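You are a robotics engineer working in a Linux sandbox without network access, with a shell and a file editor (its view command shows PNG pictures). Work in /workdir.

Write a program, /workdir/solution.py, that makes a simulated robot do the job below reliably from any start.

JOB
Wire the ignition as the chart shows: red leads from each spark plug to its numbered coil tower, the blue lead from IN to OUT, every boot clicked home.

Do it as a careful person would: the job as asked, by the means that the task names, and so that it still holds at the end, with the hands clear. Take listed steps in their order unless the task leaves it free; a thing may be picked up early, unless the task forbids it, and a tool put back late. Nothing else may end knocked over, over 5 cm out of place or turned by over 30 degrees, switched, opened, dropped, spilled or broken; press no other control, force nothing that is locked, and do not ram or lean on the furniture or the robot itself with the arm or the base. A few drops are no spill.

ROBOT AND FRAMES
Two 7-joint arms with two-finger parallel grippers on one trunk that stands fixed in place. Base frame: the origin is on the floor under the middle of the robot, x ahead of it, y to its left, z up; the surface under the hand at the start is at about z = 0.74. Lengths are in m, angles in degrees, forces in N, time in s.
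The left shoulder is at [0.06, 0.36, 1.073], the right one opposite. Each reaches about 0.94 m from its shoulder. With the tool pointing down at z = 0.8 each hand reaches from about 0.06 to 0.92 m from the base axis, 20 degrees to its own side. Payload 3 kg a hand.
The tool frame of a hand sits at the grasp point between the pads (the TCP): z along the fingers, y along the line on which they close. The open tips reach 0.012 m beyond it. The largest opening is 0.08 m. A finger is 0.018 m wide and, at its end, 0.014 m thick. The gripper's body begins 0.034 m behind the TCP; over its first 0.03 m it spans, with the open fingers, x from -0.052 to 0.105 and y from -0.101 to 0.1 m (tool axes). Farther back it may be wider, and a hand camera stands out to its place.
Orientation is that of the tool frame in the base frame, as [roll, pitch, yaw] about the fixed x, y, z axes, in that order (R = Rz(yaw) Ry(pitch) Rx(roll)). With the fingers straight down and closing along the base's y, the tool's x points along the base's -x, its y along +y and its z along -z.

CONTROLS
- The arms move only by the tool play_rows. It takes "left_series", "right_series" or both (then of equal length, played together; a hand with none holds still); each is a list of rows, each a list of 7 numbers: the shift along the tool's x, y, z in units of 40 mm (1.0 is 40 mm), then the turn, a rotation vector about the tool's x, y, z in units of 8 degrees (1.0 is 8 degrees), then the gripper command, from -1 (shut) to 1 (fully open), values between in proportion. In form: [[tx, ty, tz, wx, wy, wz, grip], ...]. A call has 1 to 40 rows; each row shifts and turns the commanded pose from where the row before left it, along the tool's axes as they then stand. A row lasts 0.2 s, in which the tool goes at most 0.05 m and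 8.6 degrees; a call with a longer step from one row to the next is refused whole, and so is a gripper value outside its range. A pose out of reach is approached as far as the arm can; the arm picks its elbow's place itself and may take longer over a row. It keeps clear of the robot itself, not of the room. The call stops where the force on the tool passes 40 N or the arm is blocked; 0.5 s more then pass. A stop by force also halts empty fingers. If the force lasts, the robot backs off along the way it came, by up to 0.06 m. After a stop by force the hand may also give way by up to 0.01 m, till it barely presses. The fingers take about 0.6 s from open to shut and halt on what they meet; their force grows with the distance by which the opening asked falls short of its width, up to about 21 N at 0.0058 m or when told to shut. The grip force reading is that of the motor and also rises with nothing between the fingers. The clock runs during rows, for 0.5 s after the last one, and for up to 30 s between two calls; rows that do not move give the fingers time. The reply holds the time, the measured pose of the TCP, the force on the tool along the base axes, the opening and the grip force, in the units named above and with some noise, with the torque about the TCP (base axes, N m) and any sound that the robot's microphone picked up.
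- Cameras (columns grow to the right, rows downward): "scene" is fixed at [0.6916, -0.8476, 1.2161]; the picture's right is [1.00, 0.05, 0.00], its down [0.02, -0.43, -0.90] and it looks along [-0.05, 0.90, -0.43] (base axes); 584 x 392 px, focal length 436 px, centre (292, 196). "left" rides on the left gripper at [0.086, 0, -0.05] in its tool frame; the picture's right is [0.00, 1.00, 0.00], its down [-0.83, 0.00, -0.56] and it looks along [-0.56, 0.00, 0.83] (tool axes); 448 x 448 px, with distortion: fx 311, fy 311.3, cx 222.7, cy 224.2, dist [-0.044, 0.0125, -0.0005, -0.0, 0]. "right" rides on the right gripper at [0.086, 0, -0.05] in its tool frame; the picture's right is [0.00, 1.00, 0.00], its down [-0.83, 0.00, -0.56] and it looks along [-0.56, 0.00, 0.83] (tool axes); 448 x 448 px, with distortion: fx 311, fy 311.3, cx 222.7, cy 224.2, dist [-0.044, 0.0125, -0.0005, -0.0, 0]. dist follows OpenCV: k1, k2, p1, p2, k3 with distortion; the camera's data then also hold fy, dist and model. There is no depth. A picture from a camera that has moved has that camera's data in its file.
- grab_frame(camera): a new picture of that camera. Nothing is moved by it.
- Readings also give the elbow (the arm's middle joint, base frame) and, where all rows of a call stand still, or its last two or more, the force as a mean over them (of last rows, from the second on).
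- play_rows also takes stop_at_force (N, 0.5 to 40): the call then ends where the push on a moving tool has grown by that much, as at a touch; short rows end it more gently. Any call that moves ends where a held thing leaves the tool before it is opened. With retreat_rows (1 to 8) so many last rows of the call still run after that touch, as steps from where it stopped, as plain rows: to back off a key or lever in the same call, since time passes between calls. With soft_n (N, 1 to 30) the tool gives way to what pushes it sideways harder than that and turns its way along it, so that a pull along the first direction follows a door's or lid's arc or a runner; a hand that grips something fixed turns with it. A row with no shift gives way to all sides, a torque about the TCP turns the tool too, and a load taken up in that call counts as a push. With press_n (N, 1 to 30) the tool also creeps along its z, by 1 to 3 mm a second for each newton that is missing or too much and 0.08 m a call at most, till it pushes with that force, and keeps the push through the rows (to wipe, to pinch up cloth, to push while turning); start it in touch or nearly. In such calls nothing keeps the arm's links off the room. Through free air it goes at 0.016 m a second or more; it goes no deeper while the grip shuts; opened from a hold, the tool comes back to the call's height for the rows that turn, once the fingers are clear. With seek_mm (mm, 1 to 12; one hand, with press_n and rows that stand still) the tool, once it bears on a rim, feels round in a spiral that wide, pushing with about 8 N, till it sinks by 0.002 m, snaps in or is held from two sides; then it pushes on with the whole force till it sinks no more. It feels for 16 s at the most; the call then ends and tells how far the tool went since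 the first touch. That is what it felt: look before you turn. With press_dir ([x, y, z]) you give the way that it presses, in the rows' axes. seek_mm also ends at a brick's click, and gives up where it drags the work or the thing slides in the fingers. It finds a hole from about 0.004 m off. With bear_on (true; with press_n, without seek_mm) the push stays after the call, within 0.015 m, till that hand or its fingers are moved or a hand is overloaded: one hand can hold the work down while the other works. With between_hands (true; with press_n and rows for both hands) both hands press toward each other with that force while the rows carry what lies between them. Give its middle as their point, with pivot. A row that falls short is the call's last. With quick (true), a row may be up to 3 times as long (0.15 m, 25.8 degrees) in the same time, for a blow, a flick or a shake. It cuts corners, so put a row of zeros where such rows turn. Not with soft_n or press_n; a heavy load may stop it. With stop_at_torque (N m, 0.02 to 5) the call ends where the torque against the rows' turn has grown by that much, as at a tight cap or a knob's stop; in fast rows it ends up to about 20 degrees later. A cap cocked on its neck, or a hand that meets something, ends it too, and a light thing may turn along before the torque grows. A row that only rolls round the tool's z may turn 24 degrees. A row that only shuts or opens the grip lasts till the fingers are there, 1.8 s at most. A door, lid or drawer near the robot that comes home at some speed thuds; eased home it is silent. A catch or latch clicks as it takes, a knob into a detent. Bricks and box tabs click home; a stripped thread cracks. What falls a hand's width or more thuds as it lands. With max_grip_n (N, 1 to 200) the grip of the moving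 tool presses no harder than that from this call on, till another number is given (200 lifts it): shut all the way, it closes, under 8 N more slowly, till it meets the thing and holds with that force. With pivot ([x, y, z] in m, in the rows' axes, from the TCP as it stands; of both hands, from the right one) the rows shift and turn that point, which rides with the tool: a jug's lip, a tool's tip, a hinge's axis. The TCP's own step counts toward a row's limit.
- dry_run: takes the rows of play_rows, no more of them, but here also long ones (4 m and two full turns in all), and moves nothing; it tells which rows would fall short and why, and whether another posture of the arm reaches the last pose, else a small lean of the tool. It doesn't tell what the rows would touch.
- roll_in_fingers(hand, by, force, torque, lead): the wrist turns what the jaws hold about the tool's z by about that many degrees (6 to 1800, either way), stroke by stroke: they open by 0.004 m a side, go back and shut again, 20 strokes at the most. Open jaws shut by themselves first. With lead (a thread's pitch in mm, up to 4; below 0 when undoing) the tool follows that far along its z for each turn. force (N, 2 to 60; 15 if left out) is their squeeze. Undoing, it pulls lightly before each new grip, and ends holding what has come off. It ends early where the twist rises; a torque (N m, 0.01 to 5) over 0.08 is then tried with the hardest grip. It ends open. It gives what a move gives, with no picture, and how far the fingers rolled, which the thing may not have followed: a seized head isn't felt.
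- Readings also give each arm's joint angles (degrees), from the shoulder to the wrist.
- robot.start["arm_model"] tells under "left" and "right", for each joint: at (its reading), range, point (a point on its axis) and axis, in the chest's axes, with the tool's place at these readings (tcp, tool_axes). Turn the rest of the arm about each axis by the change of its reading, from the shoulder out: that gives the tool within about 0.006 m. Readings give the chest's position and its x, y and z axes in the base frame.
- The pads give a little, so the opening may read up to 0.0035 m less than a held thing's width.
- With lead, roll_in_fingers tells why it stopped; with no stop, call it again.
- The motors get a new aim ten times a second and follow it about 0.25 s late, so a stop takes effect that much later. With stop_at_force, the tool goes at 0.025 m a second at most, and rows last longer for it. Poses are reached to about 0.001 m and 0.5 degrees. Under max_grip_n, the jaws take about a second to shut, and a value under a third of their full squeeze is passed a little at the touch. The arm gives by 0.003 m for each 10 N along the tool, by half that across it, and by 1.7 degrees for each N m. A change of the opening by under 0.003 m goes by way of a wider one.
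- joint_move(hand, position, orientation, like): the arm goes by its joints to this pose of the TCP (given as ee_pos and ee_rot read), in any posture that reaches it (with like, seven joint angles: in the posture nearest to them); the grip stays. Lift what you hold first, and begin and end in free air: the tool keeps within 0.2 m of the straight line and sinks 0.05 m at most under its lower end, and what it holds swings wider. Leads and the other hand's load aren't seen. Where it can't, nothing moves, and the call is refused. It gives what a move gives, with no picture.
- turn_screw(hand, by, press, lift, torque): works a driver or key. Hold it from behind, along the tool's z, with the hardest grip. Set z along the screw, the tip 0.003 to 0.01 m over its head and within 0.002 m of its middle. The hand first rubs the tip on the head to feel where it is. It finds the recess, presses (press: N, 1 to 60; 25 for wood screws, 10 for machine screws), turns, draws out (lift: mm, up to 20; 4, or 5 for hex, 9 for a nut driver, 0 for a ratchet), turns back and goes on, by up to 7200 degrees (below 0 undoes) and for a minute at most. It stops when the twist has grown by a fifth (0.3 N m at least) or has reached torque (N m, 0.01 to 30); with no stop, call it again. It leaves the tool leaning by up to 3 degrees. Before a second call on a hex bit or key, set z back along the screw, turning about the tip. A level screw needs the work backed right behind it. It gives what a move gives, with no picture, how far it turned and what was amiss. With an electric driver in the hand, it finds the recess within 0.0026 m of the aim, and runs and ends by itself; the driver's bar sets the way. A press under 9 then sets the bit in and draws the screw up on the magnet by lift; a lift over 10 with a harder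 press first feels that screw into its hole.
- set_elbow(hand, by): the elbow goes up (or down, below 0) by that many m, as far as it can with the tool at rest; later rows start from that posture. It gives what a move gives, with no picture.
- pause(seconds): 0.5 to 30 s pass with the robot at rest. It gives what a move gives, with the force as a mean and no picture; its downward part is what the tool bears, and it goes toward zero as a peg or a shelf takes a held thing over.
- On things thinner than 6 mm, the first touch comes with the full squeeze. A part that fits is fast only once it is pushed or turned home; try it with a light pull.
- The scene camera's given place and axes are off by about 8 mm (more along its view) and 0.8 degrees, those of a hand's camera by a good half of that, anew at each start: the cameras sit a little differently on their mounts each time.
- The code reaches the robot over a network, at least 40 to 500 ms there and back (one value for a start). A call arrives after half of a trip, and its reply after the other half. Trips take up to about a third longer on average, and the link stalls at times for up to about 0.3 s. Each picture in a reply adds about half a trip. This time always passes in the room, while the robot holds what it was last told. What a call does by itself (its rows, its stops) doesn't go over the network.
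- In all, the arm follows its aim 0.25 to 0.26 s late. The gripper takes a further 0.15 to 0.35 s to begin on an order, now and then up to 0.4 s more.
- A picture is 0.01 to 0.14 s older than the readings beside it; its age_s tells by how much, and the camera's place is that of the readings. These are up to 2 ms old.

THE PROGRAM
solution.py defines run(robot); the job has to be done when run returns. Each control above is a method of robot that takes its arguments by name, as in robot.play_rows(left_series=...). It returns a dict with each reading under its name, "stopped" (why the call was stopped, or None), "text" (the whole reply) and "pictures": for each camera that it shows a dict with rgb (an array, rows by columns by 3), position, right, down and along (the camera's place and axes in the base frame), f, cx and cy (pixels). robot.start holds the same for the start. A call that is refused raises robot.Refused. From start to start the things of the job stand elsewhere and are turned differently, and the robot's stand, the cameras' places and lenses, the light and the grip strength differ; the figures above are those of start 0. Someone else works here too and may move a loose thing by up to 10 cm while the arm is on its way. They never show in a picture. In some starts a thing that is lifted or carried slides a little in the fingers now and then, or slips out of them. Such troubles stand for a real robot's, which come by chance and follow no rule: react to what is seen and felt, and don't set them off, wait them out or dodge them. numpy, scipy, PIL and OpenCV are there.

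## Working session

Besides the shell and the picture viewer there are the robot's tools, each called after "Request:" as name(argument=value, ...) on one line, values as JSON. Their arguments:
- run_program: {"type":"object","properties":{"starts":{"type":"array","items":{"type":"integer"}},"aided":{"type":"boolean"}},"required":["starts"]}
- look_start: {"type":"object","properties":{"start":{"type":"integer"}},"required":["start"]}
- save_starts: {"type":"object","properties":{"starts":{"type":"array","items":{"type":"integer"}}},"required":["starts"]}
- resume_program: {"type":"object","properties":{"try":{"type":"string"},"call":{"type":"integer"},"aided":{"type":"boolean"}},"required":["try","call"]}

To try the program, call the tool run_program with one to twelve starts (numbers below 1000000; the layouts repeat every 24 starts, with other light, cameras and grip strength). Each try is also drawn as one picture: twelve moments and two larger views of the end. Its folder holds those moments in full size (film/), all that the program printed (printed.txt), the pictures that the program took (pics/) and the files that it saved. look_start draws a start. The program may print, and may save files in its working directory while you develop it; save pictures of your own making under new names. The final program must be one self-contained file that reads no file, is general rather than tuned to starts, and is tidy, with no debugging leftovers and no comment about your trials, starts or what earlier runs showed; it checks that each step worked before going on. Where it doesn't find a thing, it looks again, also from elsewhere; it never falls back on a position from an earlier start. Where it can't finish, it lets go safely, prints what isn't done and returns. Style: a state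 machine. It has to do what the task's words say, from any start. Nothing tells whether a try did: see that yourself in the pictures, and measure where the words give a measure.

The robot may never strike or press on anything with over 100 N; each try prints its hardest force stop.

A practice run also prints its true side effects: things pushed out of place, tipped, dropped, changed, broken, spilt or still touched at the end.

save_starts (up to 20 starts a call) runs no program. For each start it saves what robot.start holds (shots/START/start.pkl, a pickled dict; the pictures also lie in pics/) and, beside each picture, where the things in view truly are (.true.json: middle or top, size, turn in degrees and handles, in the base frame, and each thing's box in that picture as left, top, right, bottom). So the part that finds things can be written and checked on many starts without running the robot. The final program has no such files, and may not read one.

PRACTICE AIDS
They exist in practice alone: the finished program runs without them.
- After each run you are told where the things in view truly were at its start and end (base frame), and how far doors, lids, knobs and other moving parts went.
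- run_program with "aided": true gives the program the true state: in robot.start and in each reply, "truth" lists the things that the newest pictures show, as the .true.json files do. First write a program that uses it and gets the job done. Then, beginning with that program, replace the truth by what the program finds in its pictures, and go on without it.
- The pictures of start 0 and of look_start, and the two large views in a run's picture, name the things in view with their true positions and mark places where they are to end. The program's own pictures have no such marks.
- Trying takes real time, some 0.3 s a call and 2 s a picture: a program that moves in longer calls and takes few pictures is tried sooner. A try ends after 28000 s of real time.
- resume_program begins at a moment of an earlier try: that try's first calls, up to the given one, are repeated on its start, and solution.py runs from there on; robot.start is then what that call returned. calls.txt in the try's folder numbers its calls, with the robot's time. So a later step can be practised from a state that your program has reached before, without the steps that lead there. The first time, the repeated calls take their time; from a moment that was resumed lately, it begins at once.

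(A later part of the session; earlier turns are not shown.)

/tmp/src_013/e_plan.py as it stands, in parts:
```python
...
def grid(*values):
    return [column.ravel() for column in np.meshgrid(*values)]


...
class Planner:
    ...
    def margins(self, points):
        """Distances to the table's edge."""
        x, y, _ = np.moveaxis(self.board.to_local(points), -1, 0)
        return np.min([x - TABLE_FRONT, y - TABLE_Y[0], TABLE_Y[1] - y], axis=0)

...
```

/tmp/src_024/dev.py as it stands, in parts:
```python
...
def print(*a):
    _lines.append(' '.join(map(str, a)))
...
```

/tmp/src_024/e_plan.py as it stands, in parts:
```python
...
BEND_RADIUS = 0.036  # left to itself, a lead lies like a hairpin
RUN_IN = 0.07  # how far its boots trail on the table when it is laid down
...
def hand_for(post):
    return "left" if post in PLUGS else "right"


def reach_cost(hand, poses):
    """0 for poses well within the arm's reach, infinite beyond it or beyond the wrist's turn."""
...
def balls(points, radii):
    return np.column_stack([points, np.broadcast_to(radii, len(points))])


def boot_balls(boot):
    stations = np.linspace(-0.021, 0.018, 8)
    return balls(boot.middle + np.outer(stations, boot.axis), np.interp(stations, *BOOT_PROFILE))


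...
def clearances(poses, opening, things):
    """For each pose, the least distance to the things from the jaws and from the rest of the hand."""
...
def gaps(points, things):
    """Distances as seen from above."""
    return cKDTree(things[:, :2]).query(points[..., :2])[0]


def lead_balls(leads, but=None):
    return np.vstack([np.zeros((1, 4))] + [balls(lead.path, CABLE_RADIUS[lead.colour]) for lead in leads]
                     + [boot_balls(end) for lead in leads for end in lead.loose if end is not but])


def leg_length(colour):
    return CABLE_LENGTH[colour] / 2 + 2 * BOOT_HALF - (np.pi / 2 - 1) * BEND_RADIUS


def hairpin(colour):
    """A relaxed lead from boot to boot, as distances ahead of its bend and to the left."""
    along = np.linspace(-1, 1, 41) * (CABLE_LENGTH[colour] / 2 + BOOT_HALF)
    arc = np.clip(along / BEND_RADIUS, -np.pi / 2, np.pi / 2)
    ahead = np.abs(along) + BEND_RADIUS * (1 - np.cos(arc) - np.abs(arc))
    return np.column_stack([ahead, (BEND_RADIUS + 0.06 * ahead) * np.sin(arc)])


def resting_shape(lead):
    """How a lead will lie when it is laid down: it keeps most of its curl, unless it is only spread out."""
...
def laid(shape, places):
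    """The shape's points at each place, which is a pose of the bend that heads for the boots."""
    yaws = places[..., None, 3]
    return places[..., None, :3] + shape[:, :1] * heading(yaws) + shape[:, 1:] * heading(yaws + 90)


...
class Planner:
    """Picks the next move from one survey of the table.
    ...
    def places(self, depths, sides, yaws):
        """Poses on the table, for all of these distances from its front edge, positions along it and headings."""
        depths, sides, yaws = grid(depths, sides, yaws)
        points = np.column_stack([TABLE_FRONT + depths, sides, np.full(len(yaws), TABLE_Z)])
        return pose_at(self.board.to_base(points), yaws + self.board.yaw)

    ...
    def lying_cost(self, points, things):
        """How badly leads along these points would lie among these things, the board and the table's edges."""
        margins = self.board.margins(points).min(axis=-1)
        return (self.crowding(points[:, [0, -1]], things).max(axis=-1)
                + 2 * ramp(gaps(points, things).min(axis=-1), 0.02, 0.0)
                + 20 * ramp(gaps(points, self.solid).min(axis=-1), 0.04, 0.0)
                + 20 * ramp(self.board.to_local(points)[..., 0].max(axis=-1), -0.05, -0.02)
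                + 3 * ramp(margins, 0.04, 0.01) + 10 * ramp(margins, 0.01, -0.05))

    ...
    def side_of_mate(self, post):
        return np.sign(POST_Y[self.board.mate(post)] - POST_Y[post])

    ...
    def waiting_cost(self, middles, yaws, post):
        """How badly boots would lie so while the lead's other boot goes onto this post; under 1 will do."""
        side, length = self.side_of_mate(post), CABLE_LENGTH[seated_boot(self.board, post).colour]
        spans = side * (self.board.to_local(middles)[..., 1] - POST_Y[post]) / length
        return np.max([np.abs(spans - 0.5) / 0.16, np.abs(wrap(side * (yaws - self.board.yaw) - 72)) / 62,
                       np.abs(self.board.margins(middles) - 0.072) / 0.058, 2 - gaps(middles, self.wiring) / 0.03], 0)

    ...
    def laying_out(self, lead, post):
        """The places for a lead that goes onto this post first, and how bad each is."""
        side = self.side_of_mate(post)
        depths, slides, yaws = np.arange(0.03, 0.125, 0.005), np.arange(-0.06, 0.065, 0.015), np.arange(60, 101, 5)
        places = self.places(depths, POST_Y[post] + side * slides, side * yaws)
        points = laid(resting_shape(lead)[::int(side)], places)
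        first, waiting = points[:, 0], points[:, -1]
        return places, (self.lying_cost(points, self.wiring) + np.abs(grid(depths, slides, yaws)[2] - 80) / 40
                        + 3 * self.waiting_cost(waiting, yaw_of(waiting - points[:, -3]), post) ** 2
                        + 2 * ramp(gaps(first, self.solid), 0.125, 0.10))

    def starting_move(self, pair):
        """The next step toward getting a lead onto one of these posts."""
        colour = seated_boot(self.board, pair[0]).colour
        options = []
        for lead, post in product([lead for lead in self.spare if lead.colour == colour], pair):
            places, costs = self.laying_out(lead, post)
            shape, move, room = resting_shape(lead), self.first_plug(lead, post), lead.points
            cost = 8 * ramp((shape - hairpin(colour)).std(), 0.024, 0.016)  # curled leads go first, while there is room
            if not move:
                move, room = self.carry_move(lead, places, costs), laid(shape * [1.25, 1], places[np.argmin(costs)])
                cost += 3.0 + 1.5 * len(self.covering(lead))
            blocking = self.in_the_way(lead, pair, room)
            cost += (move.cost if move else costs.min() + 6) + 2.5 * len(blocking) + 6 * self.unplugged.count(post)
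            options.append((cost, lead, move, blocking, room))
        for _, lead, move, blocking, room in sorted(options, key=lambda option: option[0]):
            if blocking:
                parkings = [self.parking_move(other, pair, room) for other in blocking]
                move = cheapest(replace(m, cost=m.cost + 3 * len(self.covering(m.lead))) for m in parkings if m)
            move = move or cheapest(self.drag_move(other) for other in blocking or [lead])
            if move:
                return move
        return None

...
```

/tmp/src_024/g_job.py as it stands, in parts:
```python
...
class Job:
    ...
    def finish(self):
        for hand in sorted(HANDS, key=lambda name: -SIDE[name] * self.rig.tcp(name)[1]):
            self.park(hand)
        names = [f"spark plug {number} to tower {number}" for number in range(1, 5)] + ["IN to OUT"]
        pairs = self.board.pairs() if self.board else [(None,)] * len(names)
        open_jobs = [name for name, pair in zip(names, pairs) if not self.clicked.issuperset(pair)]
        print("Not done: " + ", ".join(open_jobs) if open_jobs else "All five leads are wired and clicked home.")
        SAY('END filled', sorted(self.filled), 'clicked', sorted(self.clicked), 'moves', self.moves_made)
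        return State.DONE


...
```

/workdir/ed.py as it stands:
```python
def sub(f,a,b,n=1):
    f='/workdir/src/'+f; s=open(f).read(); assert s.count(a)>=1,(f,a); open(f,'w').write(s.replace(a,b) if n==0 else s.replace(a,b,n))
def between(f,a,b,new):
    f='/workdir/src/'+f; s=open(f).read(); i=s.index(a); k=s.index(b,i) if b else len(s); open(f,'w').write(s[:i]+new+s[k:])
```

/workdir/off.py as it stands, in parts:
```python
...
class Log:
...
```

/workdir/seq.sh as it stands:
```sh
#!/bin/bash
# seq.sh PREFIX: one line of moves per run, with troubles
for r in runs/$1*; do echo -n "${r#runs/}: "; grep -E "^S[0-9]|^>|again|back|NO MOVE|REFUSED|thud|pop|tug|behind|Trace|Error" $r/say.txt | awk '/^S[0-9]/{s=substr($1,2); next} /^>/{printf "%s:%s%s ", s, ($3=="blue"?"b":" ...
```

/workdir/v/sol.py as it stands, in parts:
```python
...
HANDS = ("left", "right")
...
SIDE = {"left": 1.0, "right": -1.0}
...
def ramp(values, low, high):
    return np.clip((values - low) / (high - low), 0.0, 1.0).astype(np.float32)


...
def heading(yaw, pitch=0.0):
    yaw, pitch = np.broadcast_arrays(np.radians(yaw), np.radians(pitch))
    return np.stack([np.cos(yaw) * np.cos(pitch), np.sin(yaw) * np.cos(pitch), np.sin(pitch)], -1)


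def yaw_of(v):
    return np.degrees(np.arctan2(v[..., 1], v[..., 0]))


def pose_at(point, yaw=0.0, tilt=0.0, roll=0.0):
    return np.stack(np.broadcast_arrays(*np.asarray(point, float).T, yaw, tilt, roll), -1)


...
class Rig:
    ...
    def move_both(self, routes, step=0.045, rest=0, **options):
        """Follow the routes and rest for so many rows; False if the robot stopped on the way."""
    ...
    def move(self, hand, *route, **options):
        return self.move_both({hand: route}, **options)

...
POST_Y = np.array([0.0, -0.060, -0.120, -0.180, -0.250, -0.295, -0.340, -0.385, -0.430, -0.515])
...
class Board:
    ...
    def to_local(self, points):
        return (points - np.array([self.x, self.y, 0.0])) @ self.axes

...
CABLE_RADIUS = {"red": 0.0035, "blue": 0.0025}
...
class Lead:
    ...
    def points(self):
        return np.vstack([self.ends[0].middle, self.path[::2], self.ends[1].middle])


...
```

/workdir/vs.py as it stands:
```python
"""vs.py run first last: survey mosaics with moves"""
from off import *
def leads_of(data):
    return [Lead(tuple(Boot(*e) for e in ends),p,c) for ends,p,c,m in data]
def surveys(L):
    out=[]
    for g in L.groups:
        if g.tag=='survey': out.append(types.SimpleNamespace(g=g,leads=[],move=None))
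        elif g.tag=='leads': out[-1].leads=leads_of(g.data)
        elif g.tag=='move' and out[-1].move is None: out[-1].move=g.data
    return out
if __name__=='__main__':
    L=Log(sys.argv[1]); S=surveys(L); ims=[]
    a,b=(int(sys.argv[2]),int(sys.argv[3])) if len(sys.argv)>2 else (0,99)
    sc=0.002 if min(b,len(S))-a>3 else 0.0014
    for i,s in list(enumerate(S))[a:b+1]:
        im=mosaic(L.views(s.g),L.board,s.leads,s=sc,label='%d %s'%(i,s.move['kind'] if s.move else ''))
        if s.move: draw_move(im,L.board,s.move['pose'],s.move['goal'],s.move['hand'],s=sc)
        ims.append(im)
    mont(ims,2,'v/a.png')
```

```bash
cd /workdir && python - <<'E'
from ed import *
between('e_plan.py','        first, waiting = points[:, 0]','    def starting_move','''        first, waiting = (pose_at(points[:, end], yaw_of(points[:, end] - points[:, near]), 13.0)
                          for end, near in ((0, 2), (-1, -3)))
        trail = np.concatenate([points[:, :8], points[:, :8] + RUN_IN * heading(places[:, None, 3])], axis=1)
        return places, (self.lying_cost(points, self.wiring) + np.abs(grid(depths, slides, yaws)[2] - 80) / 40
                        + 3 * self.waiting_cost(waiting[:, :3], waiting[:, 3], post) ** 2
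                        + 4 * ramp(gaps(first, self.solid), 0.135, 0.10)
                        + 4 * ramp(gaps(trail, self.wiring).min(axis=1), 0.03, 0.005)
                        + 2 * np.minimum(reach_cost(hand_for(post), first), 3))

''')
sub('e_plan.py','+ 2 * ramp(gaps(points, things).min(axis=-1), 0.02, 0.0)','+ 1.5 * ramp(gaps(points, things).min(axis=-1), 0.02, 0.0)')
between('e_plan.py','def lead_balls','def leg_length','''def cable_balls(lead):
    """Close behind a seated boot a cable gives little, so it counts as thicker there."""
    seated = np.array([end.tail if end.post is not None else np.zeros(3) for end in lead.ends])
    return balls(lead.path, CABLE_RADIUS[lead.colour] + 0.005 * ramp(gaps(lead.path, seated), 0.05, 0.02))


def lead_balls(leads, but=None):
    return np.vstack([np.zeros((1, 4))] + [cable_balls(lead) for lead in leads]
                     + [boot_balls(end) for lead in leads for end in lead.loose if end is not but])


''')
E
cat > t_stage.py <<'E'
from vs import *
for run,idx in (('024_start10',(1,4,7,10,13)),('024_start11',(3,7,10))):
    L=Log(run); S=surveys(L); B=L.board
    for i in idx:
        s=S[i]; P=Planner(B,s.leads,[],[]); l=min(s.leads,key=lambda l:cKDTree(l.path).query(s.move['pose'][:3])[0]); taken={e.post for k in s.leads for e in k.ends}
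        pair=next(p for p in ([(8,9)] if l.colour=='blue' else [(2,7),(1,6),(0,4),(3,5)]) if not taken&set(p))
        for post in pair:
            pl,c=P.laying_out(l,post); k=np.argmin(c); side=P.side_of_mate(post); pts=laid(resting_shape(l)[::int(side)],pl[k])
            print(run,i,'post',post,'cost %.1f'%c[k],'bend d%.0f yaw %.0f min %.0f'%(B.margins(pl[k,:3])*1e3,pl[k,3],B.margins(pts).min()*1e3),*['%s d%.0f lat%.0f gap%.0f'%(n,B.margins(p)*1e3,side*(B.to_local(p)[1]-POST_Y[post])*1e3,min(gaps(p,P.wiring),.2)*1e3) for n,p in zip('KF',pts[[0,-1]])])
for run,i in (('024_start18',12),('024_start18',16),('013_start8',7),('024_start10',5),('024_start17',10),('024_start10',11)):
    L=Log(run); s=surveys(L)[i]; P=Planner(L.board,s.leads,[],[]); m=s.move
    print(run,i,clearances(m['pose'][None],0.036,P.wiring))
E
python t_stage.py
```

```text
024_start10 1 post 2 cost 0.6 bend d80 yaw -85 min 44 K d139 lat199 gap200 F d56 lat205 gap200
024_start10 1 post 7 cost 0.5 bend d80 yaw 85 min 46 K d139 lat183 gap200 F d56 lat191 gap200
024_start10 4 post 1 cost 8.2 bend d80 yaw -85 min 44 K d141 lat198 gap27 F d55 lat206 gap60
024_start10 4 post 6 cost 7.7 bend d50 yaw 80 min 19 K d128 lat237 gap70 F d43 lat252 gap137
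024_start10 7 post 0 cost 9.6 bend d75 yaw -80 min 41 K d144 lat215 gap15 F d73 lat197 gap46
024_start10 7 post 4 cost 2.6 bend d50 yaw 80 min 24 K d114 lat155 gap50 F d54 lat196 gap123
024_start10 10 post 3 cost 7.2 bend d85 yaw -90 min 39 K d130 lat242 gap80 F d40 lat244 gap152
024_start10 10 post 5 cost 12.4 bend d85 yaw 90 min 38 K d130 lat169 gap6 F d40 lat167 gap72
024_start10 13 post 8 cost 0.1 bend d75 yaw -80 min 44 K d133 lat146 gap200 F d69 lat150 gap200
024_start10 13 post 9 cost 1.8 bend d75 yaw 90 min 39 K d107 lat117 gap83 F d43 lat124 gap118
024_start11 3 post 1 cost 7.7 bend d80 yaw -85 min 47 K d136 lat196 gap25 F d59 lat207 gap53
024_start11 3 post 6 cost 4.7 bend d115 yaw 100 min 42 K d118 lat268 gap98 F d42 lat250 gap139
024_start11 7 post 0 cost 8.8 bend d80 yaw -85 min 48 K d140 lat212 gap9 F d55 lat222 gap63
024_start11 7 post 4 cost 6.1 bend d65 yaw 85 min 26 K d125 lat199 gap69 F d40 lat204 gap141
024_start11 10 post 3 cost 9.4 bend d45 yaw -80 min 13 K d123 lat222 gap71 F d38 lat237 gap146
024_start11 10 post 5 cost 11.1 bend d85 yaw 90 min 42 K d128 lat173 gap22 F d42 lat172 gap64
024_start18 12 (array([0.0398]), array([-0.016]))
024_start18 16 (array([0.0268]), array([-0.009]))
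013_start8 7 (array([0.0188]), array([-0.0076]))
024_start10 5 (array([0.0013]), array([0.0209]))
024_start17 10 (array([0.0701]), array([-0.0059]))
024_start10 11 (array([0.0438]), array([-0.0133]))
```

```bash
cd /workdir && python - <<'E'
from ed import *
between('e_plan.py','        trail = np.concatenate','        return places, (self','''        trail = np.linspace(points[:, 1], points[:, 0] + RUN_IN * heading(places[:, 3]), 7, axis=1)
''')
sub('e_plan.py','+ 4 * ramp(gaps(trail, self.wiring).min(axis=1), 0.03, 0.005)','+ 5 * ramp(gaps(trail, self.wiring).min(axis=1), 0.035, 0.01)')
sub('e_plan.py','+ 3 * ramp(margins, 0.04, 0.01) + 10 * ramp(margins, 0.01, -0.05))','+ 2 * ramp(margins, 0.04, 0.01) + 12 * ramp(margins, 0.025, -0.05))')
sub('e_plan.py','+ 4 * ramp(gaps(first, self.solid), 0.135, 0.10)','+ 6 * ramp(gaps(first, self.solid), 0.13, 0.085)')
E
python t_stage.py | head -16
```

```text
024_start10 1 post 2 cost 0.3 bend d85 yaw -85 min 49 K d144 lat199 gap200 F d61 lat205 gap200
024_start10 1 post 7 cost 0.2 bend d70 yaw 80 min 41 K d146 lat177 gap200 F d64 lat193 gap200
024_start10 4 post 1 cost 7.2 bend d80 yaw -80 min 47 K d158 lat177 gap41 F d73 lat192 gap41
024_start10 4 post 6 cost 5.3 bend d85 yaw 90 min 42 K d128 lat218 gap54 F d42 lat218 gap117
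024_start10 7 post 0 cost 9.7 bend d85 yaw -95 min 36 K d100 lat181 gap21 F d36 lat145 gap90
024_start10 7 post 4 cost 1.7 bend d50 yaw 80 min 24 K d114 lat155 gap50 F d54 lat196 gap123
024_start10 10 post 3 cost 5.6 bend d120 yaw -100 min 41 K d130 lat186 gap46 F d41 lat173 gap105
024_start10 10 post 5 cost 11.4 bend d100 yaw 95 min 38 K d128 lat217 gap28 F d38 lat207 gap92
024_start10 13 post 8 cost 0.1 bend d75 yaw -80 min 44 K d133 lat146 gap200 F d69 lat150 gap200
024_start10 13 post 9 cost 2.0 bend d65 yaw 85 min 33 K d109 lat114 gap83 F d47 lat126 gap115
024_start11 3 post 1 cost 7.8 bend d70 yaw -80 min 40 K d143 lat175 gap25 F d67 lat193 gap45
024_start11 3 post 6 cost 3.6 bend d115 yaw 100 min 42 K d118 lat253 gap88 F d42 lat235 gap129
024_start11 7 post 0 cost 9.8 bend d80 yaw -85 min 48 K d140 lat212 gap9 F d55 lat222 gap63
024_start11 7 post 4 cost 5.1 bend d85 yaw 90 min 41 K d128 lat174 gap51 F d42 lat171 gap119
024_start11 10 post 3 cost 5.9 bend d85 yaw -90 min 42 K d128 lat187 gap45 F d42 lat188 gap110
024_start11 10 post 5 cost 11.2 bend d115 yaw 100 min 37 K d122 lat267 gap33 F d37 lat252 gap92
```

```bash
cd /workdir && python - <<'E'
from ed import *
sub('e_plan.py','(BEND_RADIUS + 0.06 * ahead)','(BEND_RADIUS + 0.04 * ahead)')
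sub('e_plan.py','np.arange(0.03, 0.125, 0.005), np.arange(-0.06, 0.065, 0.015), np.arange(60, 101, 5)','np.arange(0.03, 0.11, 0.005), np.arange(-0.06, 0.065, 0.01), np.arange(60, 91, 5)')
between('g_job.py','        for hand in sorted(HANDS, key=lambda name','        names =','''        self.rig.move_both({hand: [pose_at([0.5, 0.22 * SIDE[hand], 1.08], tilt=12)] for hand in HANDS})
''')
E
python t_stage.py | head -16 | grep -E "post [6438]"; python build.py
```

```text
024_start10 4 post 6 cost 4.6 bend d85 yaw 90 min 44 K d126 lat203 gap44 F d44 lat203 gap108
024_start10 7 post 4 cost 1.4 bend d55 yaw 80 min 30 K d119 lat161 gap49 F d58 lat201 gap121
024_start10 10 post 3 cost 5.1 bend d85 yaw -90 min 40 K d128 lat186 gap48 F d42 lat189 gap114
024_start10 13 post 8 cost 0.1 bend d75 yaw -80 min 45 K d133 lat146 gap200 F d69 lat151 gap200
024_start11 3 post 6 cost 3.5 bend d80 yaw 90 min 40 K d118 lat194 gap45 F d42 lat190 gap107
024_start11 7 post 4 cost 4.4 bend d65 yaw 85 min 27 K d123 lat169 gap53 F d42 lat174 gap120
024_start11 10 post 3 cost 5.0 bend d80 yaw -90 min 39 K d121 lat182 gap47 F d39 lat183 gap109
1674 lines
```

Request:
run_program(starts=[1,2,7,9,12,14,16,20,22,23], aided=true)

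```text
start 1: the program ran to its end; ended at 1610 s after 739 calls; force stops 0; side effects: none; picture: runs/025_start1/film.png
truly, at the start (base frame, m): red lead middle [0.722, 0.138, 0.744]; black lead boot middle [0.665, 0.249, 0.749], turned 10.0 degrees; black lead boot middle [0.736, 0.262, 0.749], turned 11.0 degrees; red lead middle [0.733, -0.191, 0.744]; black lead boot middle [0.685, -0.076, 0.749], turned 6.0 degrees; black lead boot middle [0.756, -0.069, 0.749], turned 6.0 degrees; red lead middle [0.609, -0.185, 0.744]; black lead boot middle [0.578, -0.306, 0.749], turned -178.0 degrees; black lead boot middle [0.65, -0.303, 0.749], turned -178.0 degrees; red lead middle [0.769, 0.286, 0.744]; black lead boot middle [0.712, 0.183, 0.749], turned 160.0 degrees; black lead boot middle [0.78, 0.159, 0.749], turned 160.0 degrees; blue lead middle [0.759, -0.423, 0.744]; blue lead boot middle [0.703, -0.34, 0.749], turned 13.0 degrees; blue lead boot middle [0.773, -0.323, 0.749], turned 13.0 degrees
truly, at the end (base frame, m): red lead middle [0.694, 0.006, 0.776]; black lead boot middle [0.788, 0.146, 0.795], turned -90.0 degrees; black lead boot middle [0.788, -0.134, 0.795], turned -90.0 degrees; red lead middle [0.691, -0.047, 0.773]; black lead boot middle [0.788, 0.086, 0.795], turned -90.0 degrees; black lead boot middle [0.788, -0.179, 0.795], turned -90.0 degrees; red lead middle [0.672, -0.03, 0.777]; black lead boot middle [0.788, -0.089, 0.795], turned -90.0 degrees; black lead boot middle [0.788, 0.026, 0.795], turned -90.0 degrees; red lead middle [0.687, 0.074, 0.778]; black lead boot middle [0.788, -0.044, 0.795], turned -90.0 degrees; black lead boot middle [0.788, 0.206, 0.795], turned -90.0 degrees; blue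 lead middle [0.696, -0.265, 0.78]; blue lead boot middle [0.788, -0.224, 0.795], turned -90.0 degrees; blue lead boot middle [0.788, -0.309, 0.795], turned -90.0 degrees
END filled [0, 1, 2, 3, 4, 5, 6, 7, 8, 9] clicked [0, 1, 2, 3, 4, 5, 6, 7, 8, 9] moves 22 real 1947 cpu 280

start 2: the program ran to its end; ended at 1201 s after 566 calls; force stops 0; side effects: none; picture: runs/025_start2/film.png
truly, at the start (base frame, m): red lead middle [0.619, 0.25, 0.744]; black lead boot middle [0.574, 0.366, 0.749], turned 5.0 degrees; black lead boot middle [0.645, 0.372, 0.749], turned 5.0 degrees; red lead middle [0.735, -0.06, 0.744]; black lead boot middle [0.656, 0.036, 0.749], turned 23.0 degrees; black lead boot middle [0.722, 0.064, 0.749], turned 23.0 degrees; red lead middle [0.644, -0.258, 0.744]; black lead boot middle [0.572, -0.36, 0.749], turned 162.0 degrees; black lead boot middle [0.641, -0.383, 0.749], turned 162.0 degrees; red lead middle [0.68, 0.327, 0.749]; black lead boot middle [0.621, 0.215, 0.749], turned 171.0 degrees; black lead boot middle [0.693, 0.205, 0.749], turned 171.0 degrees; blue lead middle [0.737, -0.296, 0.744]; blue lead boot middle [0.709, -0.199, 0.749], turned -5.0 degrees; blue lead boot middle [0.781, -0.205, 0.749], turned -5.0 degrees
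truly, at the end (base frame, m): red lead middle [0.687, 0.13, 0.777]; black lead boot middle [0.788, 0.256, 0.795], turned -90.0 degrees; black lead boot middle [0.788, 0.006, 0.795], turned -90.0 degrees; red lead middle [0.691, 0.003, 0.775]; black lead boot middle [0.788, 0.136, 0.795], turned -90.0 degrees; black lead boot middle [0.788, -0.129, 0.795], turned -90.0 degrees; red lead middle [0.671, 0.019, 0.782]; black lead boot middle [0.788, -0.039, 0.795], turned -90.0 degrees; black lead boot middle [0.788, 0.076, 0.795], turned -90.0 degrees; red lead middle [0.694, 0.057, 0.778]; black lead boot middle [0.788, -0.084, 0.795], turned -90.0 degrees; black lead boot middle [0.788, 0.196, 0.795], turned -90.0 degrees; blue lead middle [0.696, -0.215, 0.78]; blue lead boot middle [0.788, -0.174, 0.795], turned -90.0 degrees; blue lead boot middle [0.788, -0.259, 0.795], turned -90.0 degrees
END filled [0, 1, 2, 3, 4, 5, 6, 7, 8, 9] clicked [0, 1, 2, 3, 4, 5, 6, 7, 8, 9] moves 18 real 1502 cpu 236

start 7: the program ran to its end; ended at 1253 s after 604 calls; force stops 0; side effects: none; picture: runs/025_start7/film.png
truly, at the start (base frame, m): red lead middle [0.637, 0.215, 0.753]; black lead boot middle [0.662, 0.332, 0.749], turned -23.0 degrees; black lead boot middle [0.728, 0.304, 0.749], turned -24.0 degrees; red lead middle [0.68, -0.14, 0.749]; black lead boot middle [0.659, -0.021, 0.749], turned -9.0 degrees; black lead boot middle [0.73, -0.032, 0.749], turned -8.0 degrees; red lead middle [0.592, -0.174, 0.744]; black lead boot middle [0.58, -0.298, 0.749], turned -169.0 degrees; black lead boot middle [0.651, -0.284, 0.749], turned -169.0 degrees; red lead middle [0.654, 0.341, 0.744]; black lead boot middle [0.628, 0.219,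 0.749], turned -175.0 degrees; black lead boot middle [0.699, 0.225, 0.749], turned -175.0 degrees; blue lead middle [0.762, -0.315, 0.744]; blue lead boot middle [0.709, -0.23, 0.749], turned 11.0 degrees; blue lead boot middle [0.779, -0.216, 0.749], turned 11.0 degrees
truly, at the end (base frame, m): red lead middle [0.687, 0.135, 0.782]; black lead boot middle [0.788, 0.256, 0.795], turned -90.0 degrees; black lead boot middle [0.788, 0.006, 0.795], turned -90.0 degrees; red lead middle [0.691, 0.0, 0.776]; black lead boot middle [0.788, 0.136, 0.795], turned -90.0 degrees; black lead boot middle [0.788, -0.129, 0.795], turned -90.0 degrees; red lead middle [0.693, 0.055, 0.778]; black lead boot middle [0.788, -0.084, 0.795], turned -90.0 degrees; black lead boot middle [0.788, 0.196, 0.795], turned -90.0 degrees; red lead middle [0.671, 0.023, 0.784]; black lead boot middle [0.788, -0.039, 0.795], turned -90.0 degrees; black lead boot middle [0.788, 0.076, 0.795], turned -90.0 degrees; blue lead middle [0.697, -0.216, 0.777]; blue lead boot middle [0.788, -0.174, 0.795], turned -90.0 degrees; blue lead boot middle [0.788, -0.259, 0.795], turned -90.0 degrees
END filled [0, 1, 2, 3, 4, 5, 6, 7, 8, 9] clicked [0, 1, 2, 3, 4, 5, 6, 7, 8, 9] moves 19 real 1570 cpu 247

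start 9: the program ran to its end; ended at 1196 s after 563 calls; force stops 0; side effects: none; picture: runs/025_start9/film.png
truly, at the start (base frame, m): red lead middle [0.634, 0.258, 0.744]; black lead boot middle [0.579, 0.368, 0.749], turned 10.0 degrees; black lead boot middle [0.649, 0.384, 0.749], turned 9.0 degrees; red lead middle [0.675, 0.004, 0.744]; black lead boot middle [0.657, 0.127, 0.749], turned -8.0 degrees; black lead boot middle [0.728, 0.117, 0.749], turned -8.0 degrees; red lead middle [0.705, -0.325, 0.746]; black lead boot middle [0.631, -0.424, 0.749], turned 161.0 degrees; black lead boot middle [0.699, -0.45, 0.749], turned 160.0 degrees; red lead middle [0.768, 0.364, 0.744]; black lead boot middle [0.712, 0.256, 0.749], turned 170.0 degrees; black lead boot middle [0.77, 0.24, 0.749], turned 165.0 degrees; blue lead middle [0.733, -0.213, 0.744]; blue lead boot middle [0.68, -0.128, 0.749], turned 11.0 degrees; blue lead boot middle [0.751, -0.114, 0.749], turned 11.0 degrees
truly, at the end (base frame, m): red lead middle [0.695, 0.055, 0.775]; black lead boot middle [0.788, 0.196, 0.795], turned -90.0 degrees; black lead boot middle [0.788, -0.084, 0.795], turned -90.0 degrees; red lead middle [0.693, 0.003, 0.771]; black lead boot middle [0.788, 0.136, 0.795], turned -90.0 degrees; black lead boot middle [0.788, -0.129, 0.795], turned -90.0 degrees; red lead middle [0.671, 0.021, 0.778]; black lead boot middle [0.788, -0.039, 0.795], turned -90.0 degrees; black lead boot middle [0.788, 0.076, 0.795], turned -90.0 degrees; red lead middle [0.687, 0.131, 0.776]; black lead boot middle [0.788, 0.006, 0.795], turned -90.0 degrees; black lead boot middle [0.788, 0.256, 0.795], turned -90.0 degrees; blue lead middle [0.696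, -0.215, 0.78]; blue lead boot middle [0.788, -0.174, 0.795], turned -90.0 degrees; blue lead boot middle [0.788, -0.259, 0.795], turned -90.0 degrees
END filled [0, 1, 2, 3, 4, 5, 6, 7, 8, 9] clicked [0, 1, 2, 3, 4, 5, 6, 7, 8, 9] moves 17 real 1500 cpu 205

start 12: the program ran to its end; ended at 1402 s after 558 calls; force stops 0; side effects: none; picture: runs/025_start12/film.png
truly, at the start (base frame, m): red lead middle [0.663, 0.101, 0.744]; black lead boot middle [0.569, 0.183, 0.749], turned 32.0 degrees; black lead boot middle [0.63, 0.221, 0.749], turned 32.0 degrees; red lead middle [0.679, -0.112, 0.744]; black lead boot middle [0.591, -0.029, 0.749], turned 29.0 degrees; black lead boot middle [0.641, 0.008, 0.749], turned 34.0 degrees; red lead middle [0.635, -0.223, 0.746]; black lead boot middle [0.569, -0.328, 0.749], turned 166.0 degrees; black lead boot middle [0.638, -0.348, 0.749], turned 164.0 degrees; red lead middle [0.779, 0.314, 0.744]; black lead boot middle [0.692, 0.225, 0.749], turned 153.0 degrees; black lead boot middle [0.756, 0.191, 0.749], turned 153.0 degrees; blue lead middle [0.776, -0.39, 0.744]; blue lead boot middle [0.693, -0.333, 0.749], turned 34.0 degrees; blue lead boot middle [0.753, -0.292, 0.749], turned 34.0 degrees
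truly, at the end (base frame, m): red lead middle [0.687, 0.08, 0.778]; black lead boot middle [0.788, 0.206, 0.795], turned -90.0 degrees; black lead boot middle [0.788, -0.044, 0.795], turned -90.0 degrees; red lead middle [0.691, -0.047, 0.775]; black lead boot middle [0.788, 0.086, 0.795], turned -90.0 degrees; black lead boot middle [0.788, -0.179, 0.795], turned -90.0 degrees; red lead middle [0.694, 0.005, 0.777]; black lead boot middle [0.788, -0.134, 0.795], turned -90.0 degrees; black lead boot middle [0.788, 0.146, 0.795], turned -90.0 degrees; red lead middle [0.671, -0.03, 0.779]; black lead boot middle [0.788, -0.089, 0.795], turned -90.0 degrees; black lead boot middle [0.788, 0.026, 0.795], turned -90.0 degrees; blue lead middle [0.696, -0.265, 0.78]; blue lead boot middle [0.788, -0.224, 0.795], turned -90.0 degrees; blue lead boot middle [0.788, -0.309, 0.795], turned -90.0 degrees
END filled [0, 1, 2, 3, 4, 5, 6, 7, 8, 9] clicked [0, 1, 2, 3, 4, 5, 6, 7, 8, 9] moves 17 real 1651 cpu 217

start 14: the program ran to its end; ended at 1165 s after 549 calls; force stops 0; side effects: none; picture: runs/025_start14/film.png
truly, at the start (base frame, m): red lead middle [0.616, 0.173, 0.744]; black lead boot middle [0.579, 0.292, 0.749], turned 0.0 degrees; black lead boot middle [0.651, 0.292, 0.749], turned 0.0 degrees; red lead middle [0.737, -0.133, 0.744]; black lead boot middle [0.695, -0.015, 0.749], turned 3.0 degrees; black lead boot middle [0.767, -0.012, 0.749], turned 3.0 degrees; red lead middle [0.616, -0.237, 0.744]; black lead boot middle [0.579, -0.356, 0.749], turned 179.0 degrees; black lead boot middle [0.651, -0.356, 0.749], turned 179.0 degrees; red lead middle [0.718, 0.179, 0.744]; black lead boot middle [0.708, 0.055,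 0.749], turned -168.0 degrees; black lead boot middle [0.778, 0.07, 0.749], turned -168.0 degrees; blue lead middle [0.649, -0.325, 0.75]; blue lead boot middle [0.605, -0.234, 0.749], turned 3.0 degrees; blue lead boot middle [0.677, -0.23, 0.749], turned 3.0 degrees
truly, at the end (base frame, m): red lead middle [0.671, -0.03, 0.781]; black lead boot middle [0.788, 0.026, 0.795], turned -90.0 degrees; black lead boot middle [0.788, -0.089, 0.795], turned -90.0 degrees; red lead middle [0.686, 0.08, 0.779]; black lead boot middle [0.788, 0.206, 0.795], turned -90.0 degrees; black lead boot middle [0.788, -0.044, 0.795], turned -90.0 degrees; red lead middle [0.69, -0.046, 0.775]; black lead boot middle [0.788, -0.179, 0.795], turned -90.0 degrees; black lead boot middle [0.788, 0.086, 0.795], turned -90.0 degrees; red lead middle [0.693, 0.005, 0.778]; black lead boot middle [0.788, -0.134, 0.795], turned -90.0 degrees; black lead boot middle [0.788, 0.146, 0.795], turned -90.0 degrees; blue lead middle [0.695, -0.267, 0.785]; blue lead boot middle [0.788, -0.224, 0.795], turned -90.0 degrees; blue lead boot middle [0.788, -0.309, 0.795], turned -90.0 degrees
END filled [0, 1, 2, 3, 4, 5, 6, 7, 8, 9] clicked [0, 1, 2, 3, 4, 5, 6, 7, 8, 9] moves 17 real 1462 cpu 214

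start 16: the program ran to its end; ended at 1452 s after 613 calls; force stops 0; side effects: none; picture: runs/025_start16/film.png
truly, at the start (base frame, m): red lead middle [0.62, 0.147, 0.744]; black lead boot middle [0.582, 0.266, 0.749], turned 1.0 degrees; black lead boot middle [0.654, 0.267, 0.749], turned 1.0 degrees; red lead middle [0.732, -0.172, 0.753]; black lead boot middle [0.651, -0.079, 0.749], turned 24.0 degrees; black lead boot middle [0.717, -0.05, 0.749], turned 24.0 degrees; red lead middle [0.618, -0.175, 0.744]; black lead boot middle [0.558, -0.285, 0.749], turned 168.0 degrees; black lead boot middle [0.628, -0.3, 0.749], turned 168.0 degrees; red lead middle [0.752, 0.272, 0.744]; black lead boot middle [0.696, 0.161, 0.749], turned 170.0 degrees; black lead boot middle [0.767, 0.148, 0.749], turned 170.0 degrees; blue lead middle [0.697, -0.325, 0.744]; blue lead boot middle [0.699, -0.225, 0.749], turned -22.0 degrees; blue lead boot middle [0.766, -0.252, 0.749], turned -22.0 degrees
truly, at the end (base frame, m): red lead middle [0.691, -0.047, 0.774]; black lead boot middle [0.788, 0.086, 0.795], turned -90.0 degrees; black lead boot middle [0.788, -0.179, 0.795], turned -90.0 degrees; red lead middle [0.685, 0.08, 0.782]; black lead boot middle [0.788, 0.206, 0.795], turned -90.0 degrees; black lead boot middle [0.788, -0.044, 0.795], turned -90.0 degrees; red lead middle [0.671, -0.029, 0.782]; black lead boot middle [0.788, -0.089, 0.795], turned -90.0 degrees; black lead boot middle [0.788, 0.026, 0.795], turned -90.0 degrees; red lead middle [0.694, 0.005, 0.777]; black lead boot middle [0.788, -0.134, 0.795], turned -90.0 degrees; black lead boot middle [0.788, 0.146, 0.795], turned -90.0 degrees; blue lead middle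 [0.696, -0.265, 0.78]; blue lead boot middle [0.788, -0.224, 0.795], turned -90.0 degrees; blue lead boot middle [0.788, -0.309, 0.795], turned -90.0 degrees
END filled [0, 1, 2, 3, 4, 5, 6, 7, 8, 9] clicked [0, 1, 2, 3, 4, 5, 6, 7, 8, 9] moves 19 real 1704 cpu 231

start 20: the program ran to its end; ended at 1080 s after 494 calls; force stops 0; side effects: none; picture: runs/025_start20/film.png
truly, at the start (base frame, m): red lead middle [0.549, 0.269, 0.744]; black lead boot middle [0.569, 0.392, 0.749], turned -26.0 degrees; black lead boot middle [0.633, 0.36, 0.749], turned -26.0 degrees; red lead middle [0.709, -0.009, 0.744]; black lead boot middle [0.649, 0.1, 0.749], turned 12.0 degrees; black lead boot middle [0.719, 0.116, 0.749], turned 12.0 degrees; red lead middle [0.667, -0.317, 0.746]; black lead boot middle [0.666, -0.441, 0.749], turned -165.0 degrees; black lead boot middle [0.727, -0.426, 0.749], turned -166.0 degrees; red lead middle [0.709, 0.389, 0.744]; black lead boot middle [0.687, 0.266, 0.749], turned -173.0 degrees; black lead boot middle [0.758, 0.274, 0.749], turned -174.0 degrees; blue lead middle [0.71, -0.247, 0.744]; blue lead boot middle [0.706, -0.146, 0.749], turned -18.0 degrees; blue lead boot middle [0.774, -0.169, 0.749], turned -19.0 degrees
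truly, at the end (base frame, m): red lead middle [0.694, 0.055, 0.777]; black lead boot middle [0.788, 0.196, 0.795], turned -90.0 degrees; black lead boot middle [0.788, -0.084, 0.795], turned -90.0 degrees; red lead middle [0.691, 0.003, 0.774]; black lead boot middle [0.788, 0.136, 0.795], turned -90.0 degrees; black lead boot middle [0.788, -0.129, 0.795], turned -90.0 degrees; red lead middle [0.671, 0.02, 0.778]; black lead boot middle [0.788, -0.039, 0.795], turned -90.0 degrees; black lead boot middle [0.788, 0.076, 0.795], turned -90.0 degrees; red lead middle [0.687, 0.131, 0.777]; black lead boot middle [0.788, 0.006, 0.795], turned -90.0 degrees; black lead boot middle [0.788, 0.256, 0.795], turned -90.0 degrees; blue lead middle [0.696, -0.215, 0.78]; blue lead boot middle [0.788, -0.174, 0.795], turned -90.0 degrees; blue lead boot middle [0.788, -0.259, 0.795], turned -90.0 degrees
END filled [0, 1, 2, 3, 4, 5, 6, 7, 8, 9] clicked [0, 1, 2, 3, 4, 5, 6, 7, 8, 9] moves 15 real 1301 cpu 191

start 22: the program ran to its end; ended at 1249 s after 568 calls; force stops 0; side effects: none; picture: runs/025_start22/film.png
truly, at the start (base frame, m): red lead middle [0.556, 0.201, 0.744]; black lead boot middle [0.586, 0.322, 0.749], turned -31.0 degrees; black lead boot middle [0.648, 0.286, 0.749], turned -31.0 degrees; red lead middle [0.666, -0.03, 0.744]; black lead boot middle [0.657, 0.094, 0.749], turned -13.0 degrees; black lead boot middle [0.727, 0.079, 0.749], turned -13.0 degrees; red lead middle [0.68, -0.292, 0.744]; black lead boot middle [0.62, -0.404, 0.749], turned 168.0 degrees; black lead boot middle [0.692, -0.413, 0.749], turned 166.0 degrees; red lead middle [0.784, 0.317, 0.744]; black lead boot middle [0.704, 0.224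, 0.749], turned 154.0 degrees; black lead boot middle [0.768, 0.192, 0.749], turned 154.0 degrees; blue lead middle [0.723, -0.355, 0.744]; blue lead boot middle [0.691, -0.265, 0.749], turned -6.0 degrees; blue lead boot middle [0.772, -0.272, 0.749], turned -11.0 degrees
truly, at the end (base frame, m): red lead middle [0.694, 0.055, 0.777]; black lead boot middle [0.788, 0.196, 0.795], turned -90.0 degrees; black lead boot middle [0.788, -0.084, 0.795], turned -90.0 degrees; red lead middle [0.691, 0.003, 0.774]; black lead boot middle [0.788, 0.136, 0.795], turned -90.0 degrees; black lead boot middle [0.788, -0.129, 0.795], turned -90.0 degrees; red lead middle [0.671, 0.02, 0.779]; black lead boot middle [0.788, -0.039, 0.795], turned -90.0 degrees; black lead boot middle [0.788, 0.076, 0.795], turned -90.0 degrees; red lead middle [0.687, 0.129, 0.777]; black lead boot middle [0.788, 0.006, 0.795], turned -90.0 degrees; black lead boot middle [0.788, 0.256, 0.795], turned -90.0 degrees; blue lead middle [0.702, -0.219, 0.783]; blue lead boot middle [0.788, -0.174, 0.795], turned -90.0 degrees; blue lead boot middle [0.788, -0.259, 0.795], turned -90.0 degrees
END filled [0, 1, 2, 3, 4, 5, 6, 7, 8, 9] clicked [0, 1, 2, 3, 4, 5, 6, 7, 8, 9] moves 17 real 1495 cpu 212

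start 23: the program ran to its end; ended at 1031 s after 501 calls; force stops 0; side effects: none; picture: runs/025_start23/film.png
truly, at the start (base frame, m): red lead middle [0.649, 0.201, 0.744]; black lead boot middle [0.656, 0.325, 0.749], turned -20.0 degrees; black lead boot middle [0.723, 0.301, 0.749], turned -20.0 degrees; red lead middle [0.744, -0.07, 0.744]; black lead boot middle [0.654, 0.016, 0.749], turned 29.0 degrees; black lead boot middle [0.717, 0.051, 0.749], turned 29.0 degrees; red lead middle [0.574, -0.274, 0.744]; black lead boot middle [0.573, -0.398, 0.749], turned -163.0 degrees; black lead boot middle [0.642, -0.378, 0.749], turned -163.0 degrees; red lead middle [0.775, 0.269, 0.744]; black lead boot middle [0.718, 0.158, 0.749], turned 170.0 degrees; black lead boot middle [0.789, 0.145, 0.749], turned 170.0 degrees; blue lead middle [0.713, -0.376, 0.744]; blue lead boot middle [0.712, -0.276, 0.749], turned -20.0 degrees; blue lead boot middle [0.779, -0.301, 0.749], turned -20.0 degrees
truly, at the end (base frame, m): red lead middle [0.694, 0.005, 0.778]; black lead boot middle [0.788, 0.146, 0.795], turned -90.0 degrees; black lead boot middle [0.788, -0.134, 0.795], turned -90.0 degrees; red lead middle [0.691, -0.046, 0.774]; black lead boot middle [0.788, 0.086, 0.795], turned -90.0 degrees; black lead boot middle [0.788, -0.179, 0.795], turned -90.0 degrees; red lead middle [0.671, -0.03, 0.78]; black lead boot middle [0.788, -0.089, 0.795], turned -90.0 degrees; black lead boot middle [0.788, 0.026, 0.795], turned -90.0 degrees; red lead middle [0.686, 0.08, 0.777]; black lead boot middle [0.788, -0.044, 0.795], turned -90.0 degrees; black lead boot middle [0.788, 0.206, 0.795], turned -90.0 degrees; blue lead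 middle [0.696, -0.265, 0.78]; blue lead boot middle [0.788, -0.224, 0.795], turned -90.0 degrees; blue lead boot middle [0.788, -0.309, 0.795], turned -90.0 degrees
END filled [0, 1, 2, 3, 4, 5, 6, 7, 8, 9] clicked [0, 1, 2, 3, 4, 5, 6, 7, 8, 9] moves 15 real 1245 cpu 186
```

```bash
cd /workdir; ./seq.sh 025
```

```text
025_start1: 0:c-90 1:c-90 2:c80 3:P7 4:P2 5:c90 6:P6 <  tug False [-1.9 -0.6  0.1] [-1.7  0.6 -2.1] []> 7:P1 8:P6 <  tug True [-6.9 -0.3  0.6] [-0.6  0.5  0.1] []> <  behind 0.0169 [0.3 0.7 0.4]> <no click> <NO MOVE> 10:RElay <  heard ['pop']> 11:c90 12:P6 <  tug True [-6.5 -1.2 -0.2] [-0.3  1.4  1.1] []> <  behind 0.0059 [-0.1  0.9  0. ]> 13:P1 14:c85 15:P4 16:P0 17:c-85 18:P3 19:P5 20:bc-80 21:bP8 22:bP9 
025_start12: 0:c-90 1:c60 2:c80 3:P7 4:P2 5:c90 6:P6 7:P1 8:c85 9:P4 10:P0 11:c-85 12:P3 13:P5 14:bc-80 15:bP8 16:bP9 
025_start14: 0:c45 1:c-15 2:c-80 3:P2 4:P7 5:c90 6:P6 7:P1 8:c85 9:P4 10:P0 11:c-90 12:P3 13:P5 14:bc-80 15:bP8 16:bP9 
025_start16: 0:c-45 1:c75 2:c80 3:P7 4:P2 5:c90 6:P6 7:P1 8:c90 9:c85 10:c90 11:P4 12:P0 13:c-90 14:P3 15:P5 16:bc-80 17:bP8 18:bP9 
025_start2: 0:c80 1:P7 2:P2 3:c0 4:c90 <something is in the fingers' way> 5:c90 6:P6 <it slipped out> <  heard ['thud']> 7:P6 8:P1 9:c85 10:P4 11:P0 12:c-90 13:P3 14:P5 15:bc-80 16:bP8 17:bP9 
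025_start20: 0:c80 1:P7 2:P2 3:c90 4:P6 5:P1 6:c85 7:P4 8:P0 9:c-90 10:P3 11:P5 12:bc-80 13:bP8 14:bP9 
025_start22: 0:c-90 1:c80 2:P7 3:P2 <it slipped out> 4:P2 5:c90 6:P6 7:P1 8:c85 9:P4 10:P0 11:c-90 12:P3 13:P5 14:bc-80 15:bP8 16:bP9 
025_start23: 0:c-85 1:P2 2:P7 3:c90 4:P6 5:P1 6:c90 7:P4 8:P0 9:c-85 10:P3 11:P5 12:bc-80 13:bP8 14:bP9 
025_start7: 0:c-75 1:c85 2:c-0 3:P7 4:P2 5:c90 6:P6 7:P1 8:c85 9:P4 <something is in the fingers' way> 10:P4 <something is in the fingers' way> 11:P4 12:P0 13:c-85 14:P3 15:P5 16:bc-80 17:bP8 18:bP9 
025_start9: 0:c80 1:P7 2:P2 3:c90 4:P6 5:P1 6:c85 7:P4 8:P0 9:drag 10:bc105 11:c-85 12:P3 13:P5 14:bc-85 15:bP8 16:bP9 
```

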